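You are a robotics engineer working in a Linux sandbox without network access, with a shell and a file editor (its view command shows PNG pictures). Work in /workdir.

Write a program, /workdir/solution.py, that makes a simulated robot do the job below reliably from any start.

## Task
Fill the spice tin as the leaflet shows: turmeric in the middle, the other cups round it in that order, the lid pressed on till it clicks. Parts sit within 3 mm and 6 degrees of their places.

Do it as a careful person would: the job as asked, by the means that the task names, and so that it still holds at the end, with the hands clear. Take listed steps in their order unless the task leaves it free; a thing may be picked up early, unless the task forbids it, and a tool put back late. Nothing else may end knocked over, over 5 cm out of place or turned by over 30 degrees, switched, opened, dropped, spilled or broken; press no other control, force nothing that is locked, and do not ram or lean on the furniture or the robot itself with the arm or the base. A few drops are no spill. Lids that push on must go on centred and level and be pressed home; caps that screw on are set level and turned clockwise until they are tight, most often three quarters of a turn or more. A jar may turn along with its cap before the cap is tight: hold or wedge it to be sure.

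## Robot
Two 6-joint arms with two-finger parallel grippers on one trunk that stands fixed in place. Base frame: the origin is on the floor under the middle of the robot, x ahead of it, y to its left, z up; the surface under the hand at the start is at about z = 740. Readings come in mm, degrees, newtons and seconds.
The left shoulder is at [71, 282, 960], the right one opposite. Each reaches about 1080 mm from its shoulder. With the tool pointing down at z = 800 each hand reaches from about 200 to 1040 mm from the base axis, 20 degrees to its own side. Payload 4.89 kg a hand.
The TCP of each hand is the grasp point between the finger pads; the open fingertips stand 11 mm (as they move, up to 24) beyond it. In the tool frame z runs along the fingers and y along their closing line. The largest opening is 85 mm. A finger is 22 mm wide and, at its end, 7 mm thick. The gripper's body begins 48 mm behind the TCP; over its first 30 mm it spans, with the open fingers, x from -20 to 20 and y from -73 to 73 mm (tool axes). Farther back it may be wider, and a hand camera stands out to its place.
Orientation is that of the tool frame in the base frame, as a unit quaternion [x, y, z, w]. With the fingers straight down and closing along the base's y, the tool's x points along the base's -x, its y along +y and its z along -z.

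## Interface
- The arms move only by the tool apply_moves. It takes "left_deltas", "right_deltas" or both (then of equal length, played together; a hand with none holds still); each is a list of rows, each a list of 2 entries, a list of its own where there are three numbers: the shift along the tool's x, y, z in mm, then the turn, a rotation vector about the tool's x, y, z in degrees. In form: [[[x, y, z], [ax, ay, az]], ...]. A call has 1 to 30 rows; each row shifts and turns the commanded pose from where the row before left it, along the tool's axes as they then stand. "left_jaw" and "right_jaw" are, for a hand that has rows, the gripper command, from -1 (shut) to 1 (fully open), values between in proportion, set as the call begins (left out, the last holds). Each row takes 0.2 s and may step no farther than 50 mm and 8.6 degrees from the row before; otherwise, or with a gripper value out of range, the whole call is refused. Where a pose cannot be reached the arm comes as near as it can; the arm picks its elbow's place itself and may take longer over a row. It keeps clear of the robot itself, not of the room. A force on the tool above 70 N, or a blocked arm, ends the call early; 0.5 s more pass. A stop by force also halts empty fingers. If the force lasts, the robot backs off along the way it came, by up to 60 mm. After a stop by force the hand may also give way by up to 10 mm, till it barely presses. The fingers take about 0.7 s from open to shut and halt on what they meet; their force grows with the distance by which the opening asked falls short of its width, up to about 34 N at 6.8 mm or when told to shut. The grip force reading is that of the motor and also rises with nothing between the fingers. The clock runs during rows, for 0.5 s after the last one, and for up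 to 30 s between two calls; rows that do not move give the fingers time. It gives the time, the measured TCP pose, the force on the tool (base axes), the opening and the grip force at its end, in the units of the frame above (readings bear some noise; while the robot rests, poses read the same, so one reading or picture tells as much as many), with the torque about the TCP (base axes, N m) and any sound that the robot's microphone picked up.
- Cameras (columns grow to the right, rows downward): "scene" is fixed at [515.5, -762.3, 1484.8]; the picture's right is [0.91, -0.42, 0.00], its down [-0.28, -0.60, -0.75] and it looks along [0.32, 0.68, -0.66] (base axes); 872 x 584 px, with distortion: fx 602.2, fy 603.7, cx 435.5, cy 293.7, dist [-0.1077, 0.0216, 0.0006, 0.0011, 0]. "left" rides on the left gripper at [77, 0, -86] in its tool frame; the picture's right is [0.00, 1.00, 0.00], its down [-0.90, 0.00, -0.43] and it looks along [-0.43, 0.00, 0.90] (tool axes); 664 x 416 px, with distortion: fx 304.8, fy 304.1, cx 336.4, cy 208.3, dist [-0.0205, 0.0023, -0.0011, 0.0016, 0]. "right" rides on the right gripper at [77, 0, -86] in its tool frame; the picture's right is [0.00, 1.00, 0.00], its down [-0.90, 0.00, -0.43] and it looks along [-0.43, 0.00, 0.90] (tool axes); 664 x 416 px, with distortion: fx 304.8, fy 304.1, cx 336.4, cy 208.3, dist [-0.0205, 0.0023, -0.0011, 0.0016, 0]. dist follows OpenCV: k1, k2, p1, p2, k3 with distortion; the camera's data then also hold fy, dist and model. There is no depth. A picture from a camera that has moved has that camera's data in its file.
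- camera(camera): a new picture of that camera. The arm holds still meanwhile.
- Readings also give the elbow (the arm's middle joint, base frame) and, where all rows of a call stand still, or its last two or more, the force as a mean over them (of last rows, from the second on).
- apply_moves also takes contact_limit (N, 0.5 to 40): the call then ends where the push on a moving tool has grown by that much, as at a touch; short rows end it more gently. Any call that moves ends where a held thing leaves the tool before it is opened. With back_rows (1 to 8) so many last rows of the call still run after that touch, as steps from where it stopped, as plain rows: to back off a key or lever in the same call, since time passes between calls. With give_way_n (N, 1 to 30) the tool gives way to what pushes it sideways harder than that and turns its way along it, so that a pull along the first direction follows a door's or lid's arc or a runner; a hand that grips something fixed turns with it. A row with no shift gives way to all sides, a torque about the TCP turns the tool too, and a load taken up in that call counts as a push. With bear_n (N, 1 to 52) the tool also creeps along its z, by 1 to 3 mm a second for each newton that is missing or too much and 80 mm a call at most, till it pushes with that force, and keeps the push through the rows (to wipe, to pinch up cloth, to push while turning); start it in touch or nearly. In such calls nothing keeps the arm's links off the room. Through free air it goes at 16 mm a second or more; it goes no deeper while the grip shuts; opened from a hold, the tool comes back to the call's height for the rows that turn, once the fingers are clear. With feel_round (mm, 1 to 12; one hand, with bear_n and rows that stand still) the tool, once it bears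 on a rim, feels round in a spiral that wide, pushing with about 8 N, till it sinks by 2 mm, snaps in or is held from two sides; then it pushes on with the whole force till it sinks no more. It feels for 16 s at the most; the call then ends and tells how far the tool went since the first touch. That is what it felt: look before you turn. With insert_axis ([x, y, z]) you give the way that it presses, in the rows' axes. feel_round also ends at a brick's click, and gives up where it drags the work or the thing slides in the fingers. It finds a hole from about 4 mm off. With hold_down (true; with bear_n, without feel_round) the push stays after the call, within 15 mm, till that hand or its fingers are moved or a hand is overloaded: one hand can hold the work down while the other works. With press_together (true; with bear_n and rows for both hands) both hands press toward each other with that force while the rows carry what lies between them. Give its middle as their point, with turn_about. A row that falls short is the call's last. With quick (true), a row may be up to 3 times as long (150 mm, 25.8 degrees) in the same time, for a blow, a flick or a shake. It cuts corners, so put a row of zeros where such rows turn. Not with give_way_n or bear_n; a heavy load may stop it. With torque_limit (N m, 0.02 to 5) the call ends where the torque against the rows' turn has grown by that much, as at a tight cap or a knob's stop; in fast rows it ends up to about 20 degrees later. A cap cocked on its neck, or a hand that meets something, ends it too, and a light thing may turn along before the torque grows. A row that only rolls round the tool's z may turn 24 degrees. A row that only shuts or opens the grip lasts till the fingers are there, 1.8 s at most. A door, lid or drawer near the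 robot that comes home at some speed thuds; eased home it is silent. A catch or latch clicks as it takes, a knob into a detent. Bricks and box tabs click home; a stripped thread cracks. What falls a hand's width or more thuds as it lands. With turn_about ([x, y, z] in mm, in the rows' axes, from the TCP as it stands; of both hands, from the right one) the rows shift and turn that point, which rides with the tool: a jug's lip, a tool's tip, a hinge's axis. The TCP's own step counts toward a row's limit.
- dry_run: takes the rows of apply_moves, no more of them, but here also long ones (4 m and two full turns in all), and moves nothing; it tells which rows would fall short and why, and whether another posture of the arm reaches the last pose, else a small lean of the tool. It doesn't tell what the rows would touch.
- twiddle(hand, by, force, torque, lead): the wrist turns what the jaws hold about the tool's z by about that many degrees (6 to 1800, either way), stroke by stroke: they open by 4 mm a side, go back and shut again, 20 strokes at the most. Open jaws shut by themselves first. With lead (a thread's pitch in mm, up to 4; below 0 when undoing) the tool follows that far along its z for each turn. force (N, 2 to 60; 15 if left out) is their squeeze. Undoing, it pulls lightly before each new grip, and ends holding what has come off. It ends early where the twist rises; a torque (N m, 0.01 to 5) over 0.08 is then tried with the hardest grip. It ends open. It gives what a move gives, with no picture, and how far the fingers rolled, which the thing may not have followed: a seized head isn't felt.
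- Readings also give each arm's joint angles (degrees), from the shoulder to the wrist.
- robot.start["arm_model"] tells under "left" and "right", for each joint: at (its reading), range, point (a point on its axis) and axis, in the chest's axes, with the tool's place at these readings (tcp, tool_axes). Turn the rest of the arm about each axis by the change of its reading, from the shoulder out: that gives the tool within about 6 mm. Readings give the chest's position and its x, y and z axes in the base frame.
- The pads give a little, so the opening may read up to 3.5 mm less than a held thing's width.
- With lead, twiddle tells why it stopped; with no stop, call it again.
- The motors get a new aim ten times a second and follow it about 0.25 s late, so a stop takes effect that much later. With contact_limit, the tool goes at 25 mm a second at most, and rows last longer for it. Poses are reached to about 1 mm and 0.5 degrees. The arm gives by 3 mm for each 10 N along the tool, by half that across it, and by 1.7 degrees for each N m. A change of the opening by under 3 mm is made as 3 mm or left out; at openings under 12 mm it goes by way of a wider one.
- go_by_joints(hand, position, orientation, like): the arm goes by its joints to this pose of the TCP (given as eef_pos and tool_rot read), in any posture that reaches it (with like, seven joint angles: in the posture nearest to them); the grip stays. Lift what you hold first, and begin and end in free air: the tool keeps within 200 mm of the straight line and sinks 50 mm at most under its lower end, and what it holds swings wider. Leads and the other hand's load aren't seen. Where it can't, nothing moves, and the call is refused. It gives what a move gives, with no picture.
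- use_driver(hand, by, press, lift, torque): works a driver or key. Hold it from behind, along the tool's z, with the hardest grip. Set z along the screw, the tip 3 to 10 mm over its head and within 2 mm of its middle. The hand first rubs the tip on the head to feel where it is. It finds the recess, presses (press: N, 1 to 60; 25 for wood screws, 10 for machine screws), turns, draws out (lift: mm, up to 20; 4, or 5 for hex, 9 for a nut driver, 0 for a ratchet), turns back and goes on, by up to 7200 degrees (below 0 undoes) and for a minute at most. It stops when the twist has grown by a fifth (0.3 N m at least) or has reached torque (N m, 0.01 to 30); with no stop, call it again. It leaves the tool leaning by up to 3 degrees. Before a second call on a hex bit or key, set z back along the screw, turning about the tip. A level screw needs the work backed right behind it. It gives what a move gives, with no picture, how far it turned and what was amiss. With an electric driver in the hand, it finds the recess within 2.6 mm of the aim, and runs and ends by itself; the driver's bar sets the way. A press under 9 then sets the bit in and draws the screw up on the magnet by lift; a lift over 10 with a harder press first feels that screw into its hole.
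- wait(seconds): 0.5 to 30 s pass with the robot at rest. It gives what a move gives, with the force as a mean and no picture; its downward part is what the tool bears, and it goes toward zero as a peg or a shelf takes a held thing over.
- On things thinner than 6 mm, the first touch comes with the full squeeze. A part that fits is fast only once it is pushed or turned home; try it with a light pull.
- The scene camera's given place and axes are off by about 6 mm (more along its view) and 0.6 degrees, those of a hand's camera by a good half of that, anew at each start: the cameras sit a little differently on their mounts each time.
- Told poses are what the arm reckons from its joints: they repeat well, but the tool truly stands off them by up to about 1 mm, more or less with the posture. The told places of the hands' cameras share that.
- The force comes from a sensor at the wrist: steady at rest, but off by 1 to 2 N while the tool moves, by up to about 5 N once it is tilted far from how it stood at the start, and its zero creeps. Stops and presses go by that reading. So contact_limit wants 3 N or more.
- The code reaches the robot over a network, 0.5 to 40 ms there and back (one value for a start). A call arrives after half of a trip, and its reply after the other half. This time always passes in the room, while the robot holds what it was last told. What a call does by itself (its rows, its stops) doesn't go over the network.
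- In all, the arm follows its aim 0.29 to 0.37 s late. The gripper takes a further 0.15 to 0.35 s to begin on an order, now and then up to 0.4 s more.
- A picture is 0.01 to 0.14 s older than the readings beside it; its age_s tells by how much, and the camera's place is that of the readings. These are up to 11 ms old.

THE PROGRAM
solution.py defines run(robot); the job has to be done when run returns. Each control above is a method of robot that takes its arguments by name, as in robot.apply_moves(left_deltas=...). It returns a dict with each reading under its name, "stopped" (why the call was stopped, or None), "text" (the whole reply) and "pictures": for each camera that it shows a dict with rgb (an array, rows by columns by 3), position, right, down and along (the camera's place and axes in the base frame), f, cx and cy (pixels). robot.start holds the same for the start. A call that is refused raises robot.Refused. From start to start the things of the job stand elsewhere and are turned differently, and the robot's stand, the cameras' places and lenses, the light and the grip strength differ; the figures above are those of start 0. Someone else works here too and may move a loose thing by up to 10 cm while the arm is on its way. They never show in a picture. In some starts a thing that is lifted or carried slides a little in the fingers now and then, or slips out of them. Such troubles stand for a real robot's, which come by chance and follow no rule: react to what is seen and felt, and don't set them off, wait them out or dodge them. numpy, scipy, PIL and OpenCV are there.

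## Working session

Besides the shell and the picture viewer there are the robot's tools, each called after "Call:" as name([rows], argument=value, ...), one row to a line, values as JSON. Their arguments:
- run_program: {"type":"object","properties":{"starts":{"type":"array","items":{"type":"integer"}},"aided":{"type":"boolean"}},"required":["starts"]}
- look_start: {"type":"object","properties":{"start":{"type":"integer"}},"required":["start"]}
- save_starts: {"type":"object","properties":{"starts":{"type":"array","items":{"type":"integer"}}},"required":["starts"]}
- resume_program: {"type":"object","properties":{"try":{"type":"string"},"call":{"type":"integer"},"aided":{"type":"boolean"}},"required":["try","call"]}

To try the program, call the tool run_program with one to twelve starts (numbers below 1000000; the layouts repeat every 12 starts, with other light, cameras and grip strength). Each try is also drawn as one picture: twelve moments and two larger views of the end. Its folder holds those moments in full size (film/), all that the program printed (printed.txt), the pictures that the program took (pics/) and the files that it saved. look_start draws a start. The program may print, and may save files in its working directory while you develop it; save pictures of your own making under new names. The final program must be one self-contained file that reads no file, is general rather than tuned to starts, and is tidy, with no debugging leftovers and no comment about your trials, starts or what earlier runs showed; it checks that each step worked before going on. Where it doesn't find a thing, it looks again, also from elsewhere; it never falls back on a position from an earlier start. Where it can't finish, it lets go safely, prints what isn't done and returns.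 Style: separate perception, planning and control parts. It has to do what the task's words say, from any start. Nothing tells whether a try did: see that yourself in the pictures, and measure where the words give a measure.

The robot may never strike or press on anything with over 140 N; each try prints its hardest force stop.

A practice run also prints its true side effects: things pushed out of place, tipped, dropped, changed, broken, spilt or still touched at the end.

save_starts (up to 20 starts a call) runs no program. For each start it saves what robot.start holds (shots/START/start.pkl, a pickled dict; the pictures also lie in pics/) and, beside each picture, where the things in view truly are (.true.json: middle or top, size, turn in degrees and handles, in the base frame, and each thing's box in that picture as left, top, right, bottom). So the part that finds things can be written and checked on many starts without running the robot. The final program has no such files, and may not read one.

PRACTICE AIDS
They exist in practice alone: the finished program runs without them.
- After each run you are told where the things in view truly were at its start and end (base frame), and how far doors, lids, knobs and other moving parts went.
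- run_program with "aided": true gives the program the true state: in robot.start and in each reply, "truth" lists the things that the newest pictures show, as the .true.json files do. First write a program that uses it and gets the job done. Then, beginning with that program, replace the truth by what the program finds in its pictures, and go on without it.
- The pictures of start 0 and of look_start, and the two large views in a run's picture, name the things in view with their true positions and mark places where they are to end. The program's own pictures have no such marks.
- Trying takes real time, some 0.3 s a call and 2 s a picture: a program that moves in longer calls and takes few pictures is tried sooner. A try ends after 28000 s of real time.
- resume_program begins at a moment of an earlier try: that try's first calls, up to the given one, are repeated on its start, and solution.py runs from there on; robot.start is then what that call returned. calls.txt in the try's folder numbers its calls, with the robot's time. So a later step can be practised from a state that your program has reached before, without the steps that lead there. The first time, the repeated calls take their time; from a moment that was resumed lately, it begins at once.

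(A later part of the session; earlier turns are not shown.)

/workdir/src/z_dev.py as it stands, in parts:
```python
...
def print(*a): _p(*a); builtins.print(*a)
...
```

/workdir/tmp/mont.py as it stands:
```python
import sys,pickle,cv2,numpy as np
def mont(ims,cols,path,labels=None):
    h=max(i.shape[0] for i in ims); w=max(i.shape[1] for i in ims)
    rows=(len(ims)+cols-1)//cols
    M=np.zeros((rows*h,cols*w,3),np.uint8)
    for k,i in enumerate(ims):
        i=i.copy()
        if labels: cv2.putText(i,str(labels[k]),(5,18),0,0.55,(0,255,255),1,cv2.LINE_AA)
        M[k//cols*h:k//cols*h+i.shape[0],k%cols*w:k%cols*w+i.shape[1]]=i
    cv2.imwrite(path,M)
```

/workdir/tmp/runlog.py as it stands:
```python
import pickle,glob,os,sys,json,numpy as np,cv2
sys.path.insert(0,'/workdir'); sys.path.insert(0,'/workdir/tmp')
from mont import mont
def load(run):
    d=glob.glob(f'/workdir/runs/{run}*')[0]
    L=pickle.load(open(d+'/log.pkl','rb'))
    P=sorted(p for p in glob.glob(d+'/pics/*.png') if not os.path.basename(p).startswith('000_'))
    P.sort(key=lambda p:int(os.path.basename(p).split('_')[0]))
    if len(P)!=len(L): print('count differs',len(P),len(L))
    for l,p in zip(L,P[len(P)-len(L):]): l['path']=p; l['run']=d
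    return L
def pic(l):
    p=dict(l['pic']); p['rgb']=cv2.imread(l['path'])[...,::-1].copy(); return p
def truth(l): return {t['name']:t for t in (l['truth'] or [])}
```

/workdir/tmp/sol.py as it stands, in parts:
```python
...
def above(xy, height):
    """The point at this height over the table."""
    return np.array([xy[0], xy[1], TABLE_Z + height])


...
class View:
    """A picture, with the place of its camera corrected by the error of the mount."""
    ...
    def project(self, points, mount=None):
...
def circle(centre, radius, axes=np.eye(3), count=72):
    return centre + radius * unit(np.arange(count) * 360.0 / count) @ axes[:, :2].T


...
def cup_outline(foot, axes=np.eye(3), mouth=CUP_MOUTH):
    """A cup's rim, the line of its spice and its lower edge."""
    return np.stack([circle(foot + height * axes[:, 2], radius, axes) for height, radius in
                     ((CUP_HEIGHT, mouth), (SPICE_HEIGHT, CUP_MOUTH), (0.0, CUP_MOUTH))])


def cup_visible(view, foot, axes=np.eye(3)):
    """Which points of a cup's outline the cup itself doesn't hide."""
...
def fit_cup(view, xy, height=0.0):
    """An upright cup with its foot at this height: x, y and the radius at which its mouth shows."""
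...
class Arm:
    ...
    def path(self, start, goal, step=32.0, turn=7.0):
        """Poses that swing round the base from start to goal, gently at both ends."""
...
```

View /workdir/tmp/a.png

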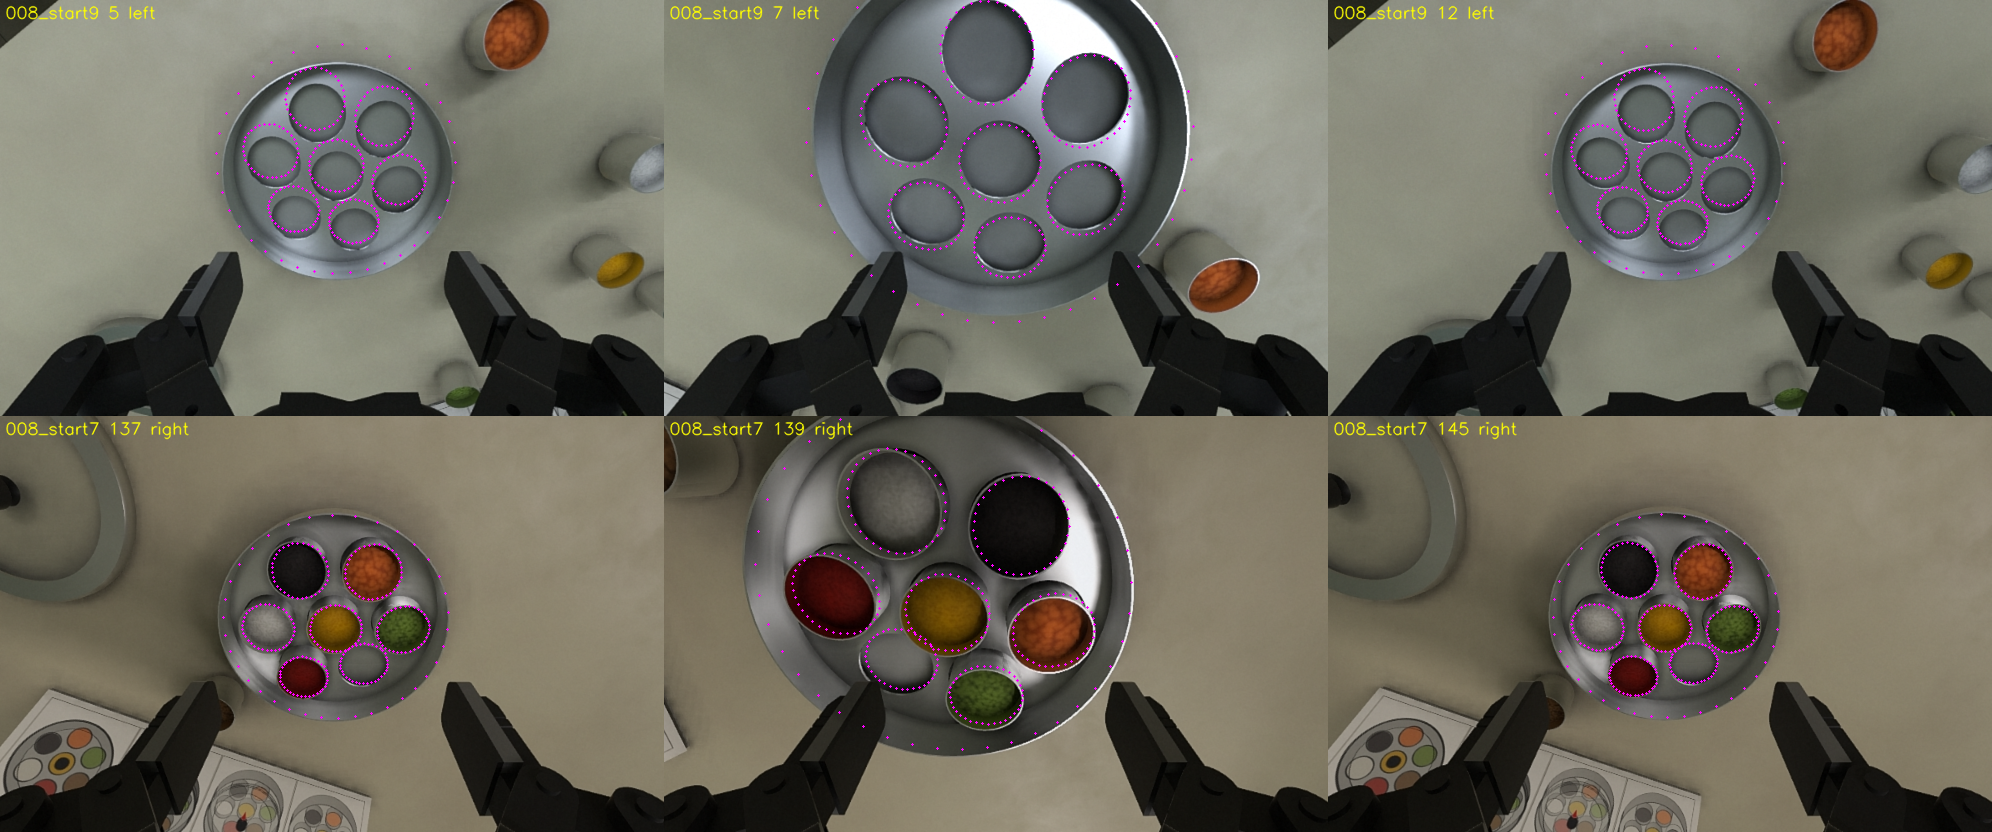

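```bash
cd /workdir && grep -n -A22 "PLAN mustard" runs/008_start10/dev.txt | head -26 | cut -c1-150; grep -A3 "PLAN salt" runs/008_start11/dev.txt | cut -c1-150 | head -12; for r in 007_start0 007_start5; do grep -B3 "didn't close" runs/$r/printed.txt | cut -c1-200; done; for r in 008_start1 008_start10; do grep -B2 -A1 "didn't close" runs/$r/dev.txt | cut -c1-200; done
python3 - <<'E'
import sys; sys.path.insert(0,'/workdir/tmp')
from runlog import *
import sol as S
ims=[];lab=[]
L=load('008_start10'); k=[i for i,l in enumerate(L) if l['who'][-2]=='first_hold'][4]
for l in L[k:k+4]:
    ims.append(cv2.imread(l['path'])); lab.append(f"s10 {l['n']} {l['who'][-2]}"); print(l['n'],truth(l).get('mustard cup'))
L=load('008_start11'); k=[i for i,l in enumerate(L) if l['who'][-2]=='first_hold'][2]
for l in L[k-1:k+1]:
    ims.append(cv2.imread(l['path'])); lab.append(f"s11 {l['n']} {l['who'][-2]}"); print(l['n'],truth(l).get('salt cup'))
mont(ims,3,'tmp/a.png',lab)
E
```

```text
39:#83 PLAN mustard [1023.16  438.17] Transfer(grip=Grip(hand='left', tilt=-15.0, depth=15.0), pick_heading=np.float64(160.0), place_heading=np.float6
40-   #89 fit_cup [1024.07  441.73   23.  ] d[ 0.44 -0.16 -0.2 ] sup 0.74/83 
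41-   #93 fit_held_cup [ 0.11  0.02 -0.39  0.6 ] d[ 0.11  0.02 -0.39] sup 0.76/86 
42-   #93 fit_tin [838.64 113.14   0.71] d[ 0.26 -0.05  0.12] sup 0.92/408 ([839.0, 113.0, 764.0], 0, -89.0)
43-   #96 fit_held_cup [ 1.11  0.14 -1.84  3.29] d[ 1.11  0.14 -1.84] sup 0.79/93 
44-   #96 fit_tin [838.5  112.94   0.8 ] d[-0.15 -0.2   0.09] sup 0.77/289 ([839.0, 113.0, 764.0], 0, -89.0)
45-   #98 left [807.1, 57.1, 801.0] F[0.6, 0.3, 1.5] w47.1 ['stopped in row 5 (left the force on the tool changed by as much as w']
46-   #98 lowered foot [811.07  61.74 759.4 ] met True seats Tin(xy=array([838.5 , 112.94]), yaw=np.float64(0.7965038202958833))
47-   #100 fit_held_cup [ 1.55 -0.04 -1.84  1.93] d[ 1.55 -0.04 -1.84] sup 0.68/82 
48-   #100 fit_tin [838.58 113.11   0.76] d[ 0.08  0.17 -0.04] sup 0.79/277 ([839.0, 113.0, 764.0], 0, -89.0)
49-   #102 left [806.2, 55.9, 802.1] F[0.9, -0.5, 1.3] w47.1 ['stopped in row 4 (left the force on the tool changed by as much as w']
50-   #102 lowered foot [810.75  61.36 762.35] met True seats Tin(xy=array([838.58, 113.11]), yaw=np.float64(0.755514939812095))
51-   #104 fit_held_cup [ 1.16 -0.05 -1.4   2.29] d[ 1.16 -0.05 -1.4 ] sup 0.52/64 
52-   #104 fit_tin [838.5  113.18   0.71] d[-0.08  0.07 -0.05] sup 0.80/264 ([839.0, 113.0, 764.0], 0, -89.0)
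53-   #106 left [804.0, 53.3, 803.1] F[1.2, 0.0, 1.4] w47.1 ['stopped in row 4 (left the force on the tool changed by as much as w']
54-   #106 lowered foot [809.    59.63 764.61] met True seats Tin(xy=array([838.5 , 113.18]), yaw=np.float64(0.7100278736446897))
55-   #108 fit_held_cup [-0.   -0.05  0.17 -0.32] d[-0.   -0.05  0.17] sup 0.46/56 
56-   #108 fit_tin [838.56 113.08   0.72] d[ 0.07 -0.09  0.01] sup 0.78/257 ([839.0, 113.0, 764.0], 0, -89.0)
57-   #110 left [806.1, 55.8, 801.4] F[0.5, -0.3, 1.2] w47.1 ['stopped in row 4 (left the force on the tool changed by as much as w']
58-   #110 lowered foot [811.28  62.13 762.93] met True seats Tin(xy=array([838.56, 113.08]), yaw=np.float64(0.720876632065784))
59-   #112 fit_held_cup [ 1.78 -0.01 -1.72 -0.5 ] d[ 1.78 -0.01 -1.72] sup 0.50/61 
60-   #112 fit_tin [838.62 112.88   0.78] d[ 0.06 -0.2   0.06] sup 0.81/256 ([839.0, 113.0, 764.0], 0, -89.0)
61-   #114 left [805.4, 53.9, 802.1] F[0.8, 2.6, 2.6] w47.1 ['stopped in row 4 (left the force on the tool changed by as much as w']
--
94:#152 PLAN mustard [1012.84  437.23] Transfer(grip=Grip(hand='left', tilt=-15.0, depth=15.0), pick_heading=np.float64(156.0), place_heading=np.float
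95-   #158 fit_cup [1014.17  440.23   23.05] d[ 0.71 -0.42 -0.15] sup 0.68/76 
#59 PLAN salt [952.32 324.59] Transfer(grip=Grip(hand='left', tilt=0.0, depth=15.0), pick_heading=np.float64(4.0), place_heading=np.float64(-64.0), re
   #65 fit_cup [955.26 331.51  22.92] d[-1.05 -0.13 -0.28] sup 0.45/57 
salt: what the fingers hold doesn't look like the salt
#69 PLAN salt [952.3  325.25] Transfer(grip=Grip(hand='left', tilt=0.0, depth=15.0), pick_heading=np.float64(4.0), place_heading=np.float64(-64.0), re
   #75 fit_cup [955.2  332.84  22.99] d[-1.22  0.03 -0.21] sup 0.43/54 
salt: what the fingers hold doesn't look like the salt
#79 PLAN salt [952.11 326.64] Transfer(grip=Grip(hand='left', tilt=0.0, depth=15.0), pick_heading=np.float64(4.0), place_heading=np.float64(-64.0), re
   #85 fit_cup [955.34 333.7   22.89] d[-1.38  0.08 -0.31] sup 0.46/59 
salt: what the fingers hold doesn't look like the salt
#89 PLAN salt [952.14 327.23] Transfer(grip=Grip(hand='left', tilt=0.0, depth=15.0), pick_heading=np.float64(4.0), place_heading=np.float64(-64.0), re
   #95 fit_cup [955.74 334.08  22.77] d[-0.8   0.13 -0.43] sup 0.50/64 
   #98 fit_held_cup [ 1.67  0.29 -0.55  1.85] d[ 1.67  0.29 -0.55] sup 0.57/73 
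   #9 fit_tin [897.42 -81.76   0.07] d[-3.05 -3.85  0.04] sup 0.96/535 ([898.0, -80.0, 764.0], 0, -90.0)
   #9 fit_mount [898.29 -79.41   0.06   2.02  -1.19   0.09   0.04   0.09   0.01] d[-1.3   0.97 -0.01] sup 0.97/1638 ([898.0, -80.0, 764.0], 0, -90.0)
#12 PLAN turmeric [608.16  22.17] Transfer(grip=Grip(hand='right', tilt=8.0, depth=15.0), pick_heading=np.float64(28.0), place_heading=np.float64(12.0), rest=None)
turmeric: the fingers didn't close on the turmeric
   #38 fit_tin [774.09   5.97   1.46] d[ 3.23 -0.03  0.16] sup 0.50/271 ([774.0, 4.0, 764.0], 0, -89.0)
   #38 fit_tin [777.23   5.67   1.17] d[ 0.38 -0.33 -0.13] sup 0.73/393 ([774.0, 4.0, 764.0], 0, -89.0)
   #38 fit_mount [773.76   4.56   1.2   -2.83  -1.91   1.38   0.02  -0.03  -0.01] d[-0.2  -1.98  0.02] sup 0.94/1555 ([774.0, 4.0, 764.0], 0, -89.0)
chilli: the fingers didn't close on the chilli
   #18 fit_tin [800.22   2.56   2.37] d[-0.8  -2.99  0.03] sup 0.94/519 ([801.0, 5.0, 764.0], 0, -88.0)
   #18 fit_mount [800.1    4.26   2.35  -0.27  -1.45  -0.03   0.04  -0.04  -0.  ] d[-1.    0.23 -0.02] sup 0.98/1649 ([801.0, 5.0, 764.0], 0, -88.0)
turmeric: the fingers didn't close on the turmeric
#27 PLAN turmeric [779.28 245.79] Transfer(grip=Grip(hand='left', tilt=0.0, depth=15.0), pick_heading=np.float64(32.0), place_heading=np.float64(-20.0), rest=None)
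   #191 fit_tin [834.58 107.75   1.42] d[-0.26 -0.21  0.3 ] sup 0.90/427 ([835.0, 107.0, 764.0], 0, -88.0)
#193 PLAN fennel [940.63 395.91] Transfer(grip=Grip(hand='left', tilt=0.0, depth=15.0), pick_heading=np.float64(8.0), place_heading=np.float64(104.0), rest=None)
fennel: the fingers didn't close on the fennel
#202 PLAN fennel [966.58 310.55] Transfer(grip=Grip(hand='left', tilt=8.0, depth=15.0), pick_heading=np.float64(0.0), place_heading=np.float64(-64.0), rest=None)
89 {'name': 'mustard cup', 'centre': [1024.0, 441.0, 759.0], 'size': [48.0, 48.0, 38.0], 'yaw': -102.0, 'tilt': 0, 'foot_top_z': [740.0, 778.0]}
93 {'name': 'mustard cup', 'centre': [806.0, 60.0, 825.0], 'size': [48.0, 48.0, 38.0], 'yaw': -30.0, 'tilt': 0, 'foot_top_z': [806.0, 844.0]}
96 {'name': 'mustard cup', 'centre': [809.0, 60.0, 781.0], 'size': [48.0, 48.0, 38.0], 'yaw': -30.0, 'tilt': 1, 'foot_top_z': [762.0, 800.0]}
100 {'name': 'mustard cup', 'centre': [808.0, 58.0, 779.0], 'size': [48.0, 48.0, 38.0], 'yaw': -29.0, 'tilt': 6, 'foot_top_z': [757.0, 800.0]}
61 {'name': 'salt cup', 'centre': [953.0, 330.0, 759.0], 'size': [48.0, 48.0, 38.0], 'yaw': 150.0, 'tilt': 0, 'foot_top_z': [740.0, 778.0]}
65 {'name': 'salt cup', 'centre': [953.0, 331.0, 759.0], 'size': [48.0, 48.0, 38.0], 'yaw': 150.0, 'tilt': 0, 'foot_top_z': [740.0, 778.0]}
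```

View /workdir/tmp/a.png

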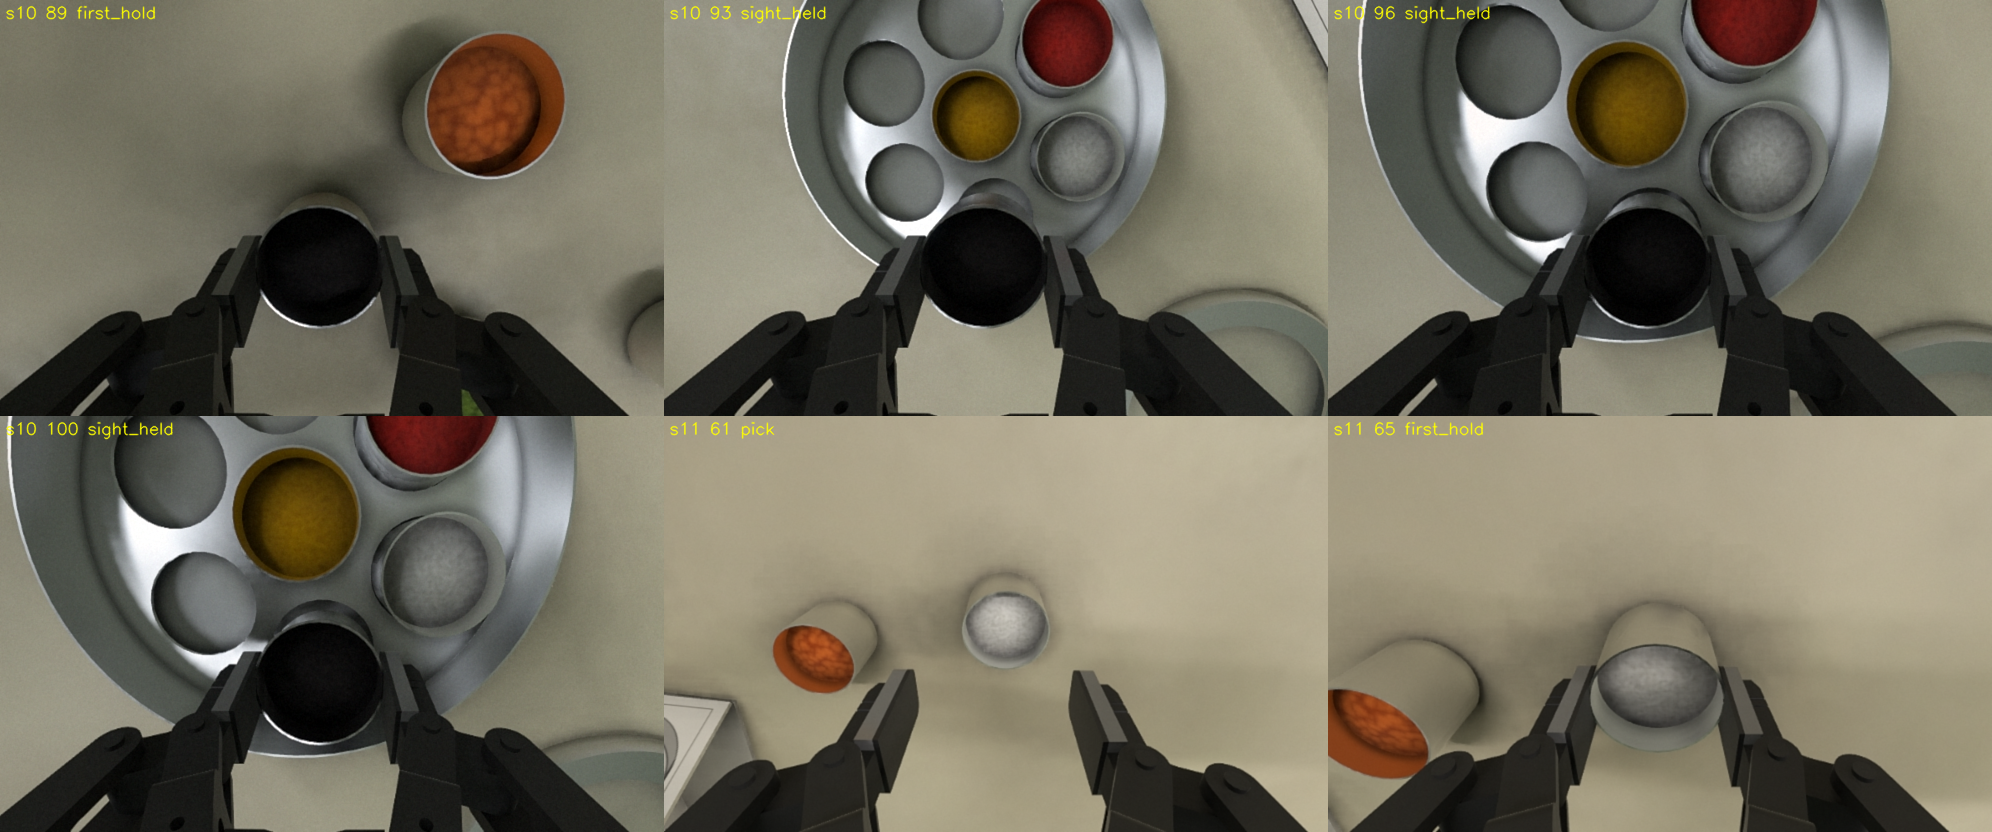

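```bash
cd /workdir && python3 - <<'E'
import glob,re,os,numpy as np
for d in sorted(glob.glob('runs/00[78]*')):
    f=d+'/dev.txt' if os.path.exists(d+'/dev.txt') else d+'/printed.txt'
    k=0;name=''
    for l in open(f):
        m=re.search(r"PLAN (\w+).*tilt=([-\d.]+)",l)
        if m: name=m[1]+m[2];k=0
        m=re.search(r"fit_mount \[(.*?)\].*sup (.*?) ",l)
        if m: print(d[5:],'mount',m[1].split()[3:],m[2])
        m=re.search(r"#(\d+) fit_held_\w+ \[(.*?)\].*sup ([\d.]+)",l)
        if m:
            v=np.array(m[2].split(),float);k+=1
            if k<3 and (np.abs(v).max()>1.4 or float(m[3])<0.65): print('     ',d[5:],name,m[1],k,v,m[3])
E
python3 - <<'E'
import sys; sys.path.insert(0,'/workdir/tmp')
from runlog import *
import sol as S
L=load('008_start11'); ks=[i for i,l in enumerate(L) if l['who'][-2]=='first_hold']; ims=[]
for k in (ks[0],ks[2],ks[6]):
    l=L[k]; v=S.View(pic(l),l['mount'],l['table']); pos,ax=l['tool']; tip=pos+ax[:,2]*14
    t=min([t for t in l['truth'] if 'cup' in t['name']],key=lambda t:np.hypot(*(np.array(t['centre'][:2])-tip[:2])))
    f=S.fit_cup(v,np.array(t['centre'][:2],float)+[3,0]); print(t['name'],t['centre'],f,l['pic']['f'],v.table_colour)
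    x0,y0,z=250,170,4
    im=cv2.resize(cv2.imread(l['path'])[y0:y0+190,x0:x0+165],None,fx=z,fy=z,interpolation=cv2.INTER_CUBIC)
    foot=S.above(f.values,0)
    for u in v.project(S.cup_outline(foot,mouth=f.values[2])[S.cup_visible(v,foot)]): cv2.circle(im,(int(((u[0]-x0+.5)*z-.5)*16),int(((u[1]-y0+.5)*z-.5)*16)),18,(255,0,255),-1,cv2.LINE_AA,4)
    ims.append(im)
mont(ims,3,'tmp/a.png')
E
```

```text
007_start0 mount ['2.02', '-1.19', '0.09', '0.04', '0.09', '0.01'] 0.97/1638
007_start0 mount ['2.67', '4.64', '2.09', '-0.14', '0.02', '0.'] 0.91/1387
007_start2 mount ['2.01', '-0.87', '-3.11', '-0.04', '0.02', '0.01'] 0.95/1600
007_start2 mount ['4.07', '3.89', '4.27', '-0.1', '0.08', '0.01'] 0.96/1606
      007_start2 mustard0.0 93 2 [ 0.15  0.01 -0.11  0.28] 0.61
      007_start2 lentil-33.0 112 1 [ 0.01 -0.05 -0.27  2.21] 0.88
      007_start2 fennel-33.0 133 1 [-0.52 -0.24  1.61 -0.68] 0.89
      007_start2 fennel-33.0 136 2 [-2.16  0.07  2.02 -1.19] 0.74
      007_start2 cumin-15.0 156 2 [ 0.79  0.09 -1.09  2.88] 0.70
007_start3 mount ['-2.18', '-1.24', '-1.64', '-0.02', '-0.06', '-0.01'] 0.97/1634
007_start3 mount ['0.46', '-1.21', '-1.86', '-0.04', '0.02', '-0.'] 0.89/1442
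      007_start3 salt-25.0 70 1 [-0.    0.07 -0.44  1.55] 0.83
      007_start3 mustard0.0 91 1 [-0.46 -0.06  0.64 -0.47] 0.63
      007_start3 mustard0.0 109 2 [ 0.08 -0.02  0.05 -0.03] 0.63
007_start4 mount ['0.97', '0.62', '1.46', '-0.02', '0.05', '0.01'] 0.97/1634
      007_start4 lentil15.0 101 1 [ 0.9  -0.03  2.25 -1.75] 0.95
007_start4 mount ['0.45', '0.54', '1.31', '0.', '0.06', '0.01'] 0.89/1461
007_start5 mount ['-0.61', '1.1', '-1.12', '-0.02', '0.01', '0.'] 0.97/1636
007_start5 mount ['-2.83', '-1.91', '1.38', '0.02', '-0.03', '-0.01'] 0.94/1555
007_start6 mount ['-2.04', '-2.84', '2.08', '0.02', '-0.02', '-0.'] 0.97/1641
007_start6 mount ['1.27', '3.16', '2.94', '-0.03', '-0.04', '-0.01'] 0.95/1589
008_start1 mount ['1.79', '-4.73', '-1.27', '0.04', '0.03', '-0.'] 0.96/1618
008_start1 mount ['-0.27', '-1.45', '-0.03', '0.04', '-0.04', '-0.'] 0.98/1649
008_start10 mount ['6.1', '4.44', '3.9', '-0.07', '0.11', '0.02'] 0.96/1607
      008_start10 turmeric0.0 21 1 [-0.7  -0.07  1.43  0.29] 0.97
      008_start10 mustard-15.0 96 2 [ 1.11  0.14 -1.84  3.29] 0.79
008_start10 mount ['0.16', '-1.62', '2.14', '0.01', '-0.04', '-0.02'] 0.88/1453
008_start11 mount ['-4.23', '-0.17', '2.93', '-0.05', '-0.04', '-0.'] 0.94/1580
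008_start11 mount ['2.5', '-1.22', '7.93', '-0.01', '0.06', '0.01'] 0.96/1612
      008_start11 salt0.0 98 1 [ 1.67  0.29 -0.55  1.85] 0.57
      008_start11 salt0.0 101 2 [ 2.19  0.01 -0.74 -3.23] 0.79
008_start7 mount ['-0.49', '-1.86', '-1.81', '0.1', '-0.', '-0.01'] 0.98/1653
      008_start7 chilli15.0 41 1 [-1.11  0.14  1.5  -0.55] 0.94
      008_start7 salt22.0 62 1 [-1.33 -0.02  1.72 -0.28] 0.79
008_start8 mount ['-0.67', '0.53', '-0.41', '0.02', '0.05', '0.'] 0.95/1597
008_start8 mount ['-2.53', '-4.4', '-4.25', '0.06', '-0.02', '-0.'] 0.94/1533
      008_start8 chilli22.0 48 1 [-1.63  0.13  1.91 -0.1 ] 0.91
      008_start8 lid0.0 175 2 [ 0.83  0.19 -0.68 -1.41] 0.77
turmeric cup [807.0, 188.0, 759.0] Fit(values=array([807.01178856, 188.13075074,  23.35213407]), support=np.float64(0.8492063492063492), count=107) 304.8 [161.18994 154.08902 130.47063]
salt cup [953.0, 331.0, 759.0] Fit(values=array([953.57336111, 331.37226889,  23.20141748]), support=np.float64(0.8412698412698413), count=106) 304.8 [161.18994 154.08902 130.47063]
mustard cup [738.0, 293.0, 759.0] Fit(values=array([738.7024474 , 293.42207093,  23.14592214]), support=np.float64(0.7716535433070866), count=98) 304.8 [161.18994 154.08902 130.47063]
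```

View /workdir/tmp/a.png

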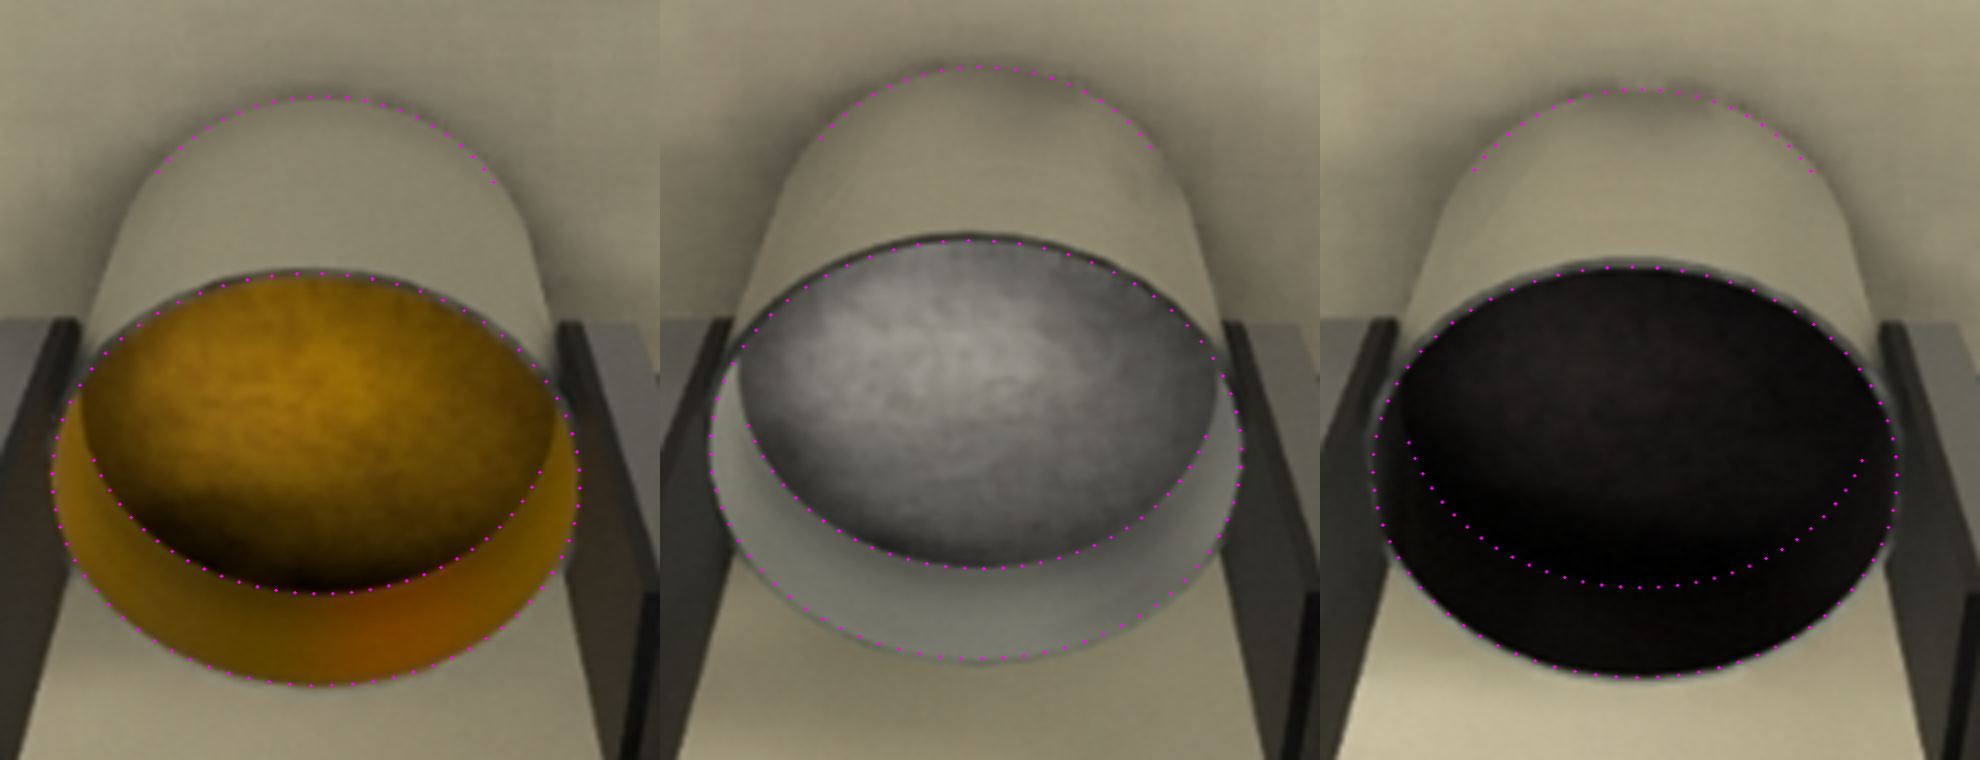

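```bash
cd /workdir && for r in 006_start1/printed.txt 007_start4/printed.txt 008_start1/dev.txt 008_start10/dev.txt; do echo $r; grep -E "PLAN|left the tool|has left the f|heard: [^s]" runs/$r | grep -B2 -A1 "has left the f" | grep -v "has left the f" | cut -c1-150 | sed 's/Transfer(grip=Grip//'; done; python3 - <<'E'
import sys; sys.path.insert(0,'/workdir/tmp')
from runlog import *
L=load('008_start10')
for l in L[-10:]:
    print(l['n'],l['who'][-2],truth(l).get('spice tin lid'))
E
```

```text
006_start1/printed.txt
#116 PLAN chilli [1010.33  -78.82] (hand='right', tilt=-25.0, depth=15.0), pick_heading=np.float64(-156.0), place_heading=np.float64
   #125 right [882.8, -79.9, 847.6] F[0.2, -0.6, -0.8] w14.3 ['stopped in row 16 (right hand): the held thing left the tool; the commanded pose is now
#129 PLAN chilli [979.2  -54.41] (hand='right', tilt=22.0, depth=15.0), pick_heading=np.float64(12.0), place_heading=np.float64(16.0
#154 PLAN salt [791.77 316.19] (hand='left', tilt=8.0, depth=15.0), pick_heading=np.float64(4.0), place_heading=np.float64(-68.0), r
   #161 left [789.7, 312.3, 847.8] F[0.6, -0.4, 0.4] w25.5 ['stopped in row 6 (left hand): the held thing left the tool; the commanded pose is now the
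#165 PLAN salt [791.36 309.82] (hand='left', tilt=8.0, depth=15.0), pick_heading=np.float64(0.0), place_heading=np.float64(-68.0), r
--
#388 PLAN mustard [956.31 319.69] (hand='left', tilt=0.0, depth=15.0), pick_heading=np.float64(4.0), place_heading=np.float64(-128.0
   #396 left [924.7, 214.1, 847.8] F[0.1, -0.3, 0.9] w0.0 ['stopped in row 6 (left hand): the held thing left the tool; the commanded pose is now the 
#400 PLAN mustard [945.44 279.5 ] (hand='left', tilt=0.0, depth=15.0), pick_heading=np.float64(0.0), place_heading=np.float64(-128.0
   #408 left [894.5, 145.5, 847.4] F[-0.9, -0.2, 0.2] w28.7 ['stopped in row 9 (left hand): the held thing left the tool; the commanded pose is now th
#412 PLAN mustard [887.43 143.88] (hand='left', tilt=0.0, depth=15.0), pick_heading=np.float64(-8.0), place_heading=np.float64(-128.
--
#742 PLAN cumin [773.36 160.64] (hand='left', tilt=0.0, depth=9.0), pick_heading=np.float64(-28.0), place_heading=np.float64(64.0), 
   #749 left [772.3, 157.9, 847.6] F[-0.4, -0.6, -0.3] w14.7 ['stopped in row 5 (left hand): the held thing left the tool; the commanded pose is now t
#753 PLAN cumin [775.26 164.52] (hand='left', tilt=0.0, depth=9.0), pick_heading=np.float64(-20.0), place_heading=np.float64(64.0), 
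007_start4/printed.txt
#112 PLAN fennel [878.3 416.2] (hand='left', tilt=0.0, depth=15.0), pick_heading=np.float64(8.0), place_heading=np.float64(96.0), re
   #120 left [848.6, 182.1, 847.6] F[0.9, 0.2, 0.3] w0.0 ['stopped in row 13 (left hand): the held thing left the tool; the commanded pose is now the 
#124 PLAN fennel [875.1  218.39] (hand='left', tilt=0.0, depth=15.0), pick_heading=np.float64(56.0), place_heading=np.float64(96.0),
008_start1/dev.txt
#70 PLAN salt [791.51 316.02] (hand='left', tilt=8.0, depth=15.0), pick_heading=np.float64(4.0), place_heading=np.float64(-68.0), re
   #77 left [789.2, 312.9, 848.9] F[0.2, -0.4, -0.8] w36.4 ['stopped in row 6 (left hand): the held thing left the tool; the commanded pose is now the
#81 PLAN salt [799.22 278.37] (hand='left', tilt=8.0, depth=15.0), pick_heading=np.float64(0.0), place_heading=np.float64(-68.0), re
--
#123 PLAN lentil [952.05 117.7 ] (hand='left', tilt=-15.0, depth=15.0), pick_heading=np.float64(112.0), place_heading=np.float64(176
   #131 left [860.4, 89.6, 847.9] F[-0.5, 0.6, 0.1] w4.5 ['stopped in row 14 (left hand): the held thing left the tool; the commanded pose is now the 
#135 PLAN lentil [894.5   93.23] (hand='left', tilt=0.0, depth=15.0), pick_heading=np.float64(24.0), place_heading=np.float64(176.0)
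008_start10/dev.txt
#52 PLAN salt [842.81 384.2 ] (hand='left', tilt=0.0, depth=15.0), pick_heading=np.float64(8.0), place_heading=np.float64(-68.0), re
   #59 left [836.2, 395.6, 838.7] F[0.2, -0.8, -0.1] w29.7 ['stopped in row 5 (left hand): the held thing left the tool; the commanded pose is now the
#63 PLAN salt [834.34 383.84] (hand='left', tilt=0.0, depth=15.0), pick_heading=np.float64(8.0), place_heading=np.float64(-68.0), re
--
#242 PLAN lid [ 847.37 -172.15] (hand='right', tilt=8.0, depth=15.0), pick_heading=np.float64(8.0), place_heading=np.float64(32.0), 
   #256 right [847.3, -176.2, 846.5] F[-0.6, 0.0, 0.7] w0.0 ['stopped in row 6 (right hand): the held thing left the tool; the commanded pose is now t
#260 PLAN lid [ 847.2  -168.85] (hand='right', tilt=8.0, depth=15.0), pick_heading=np.float64(8.0), place_heading=np.float64(32.0), 
245 calibrate {'name': 'spice tin lid', 'centre': [850.0, -176.0, 757.0], 'size': [203.0, 203.0, 34.0], 'yaw': 144.0, 'tilt': 0, 'foot_top_z': [740.0, 774.0]}
247 calibrate {'name': 'spice tin lid', 'centre': [850.0, -176.0, 757.0], 'size': [203.0, 203.0, 34.0], 'yaw': 144.0, 'tilt': 0, 'foot_top_z': [740.0, 774.0]}
249 calibrate {'name': 'spice tin lid', 'centre': [850.0, -176.0, 757.0], 'size': [203.0, 203.0, 34.0], 'yaw': 144.0, 'tilt': 0, 'foot_top_z': [740.0, 774.0]}
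251 pick {'name': 'spice tin lid', 'centre': [850.0, -176.0, 757.0], 'size': [203.0, 203.0, 34.0], 'yaw': 144.0, 'tilt': 0, 'foot_top_z': [740.0, 774.0]}
255 first_hold {'name': 'spice tin lid', 'centre': [850.0, -176.0, 757.0], 'size': [203.0, 203.0, 34.0], 'yaw': 144.0, 'tilt': 0, 'foot_top_z': [740.0, 774.0]}
260 views_of_table {'name': 'spice tin lid', 'centre': [850.0, -173.0, 757.0], 'size': [203.0, 203.0, 34.0], 'yaw': 143.0, 'tilt': 0, 'foot_top_z': [740.0, 774.0]}
262 pick {'name': 'spice tin lid', 'centre': [850.0, -173.0, 757.0], 'size': [203.0, 203.0, 34.0], 'yaw': 143.0, 'tilt': 0, 'foot_top_z': [740.0, 774.0]}
266 first_hold {'name': 'spice tin lid', 'centre': [850.0, -173.0, 757.0], 'size': [203.0, 203.0, 34.0], 'yaw': 143.0, 'tilt': 0, 'foot_top_z': [740.0, 774.0]}
269 sight_held {'name': 'spice tin lid', 'centre': [836.0, 107.0, 821.0], 'size': [203.0, 203.0, 34.0], 'yaw': 167.0, 'tilt': 1, 'foot_top_z': [803.0, 840.0]}
272 sight_held {'name': 'spice tin lid', 'centre': [836.0, 108.0, 810.0], 'size': [203.0, 203.0, 34.0], 'yaw': 167.0, 'tilt': 0, 'foot_top_z': [792.0, 828.0]}
```

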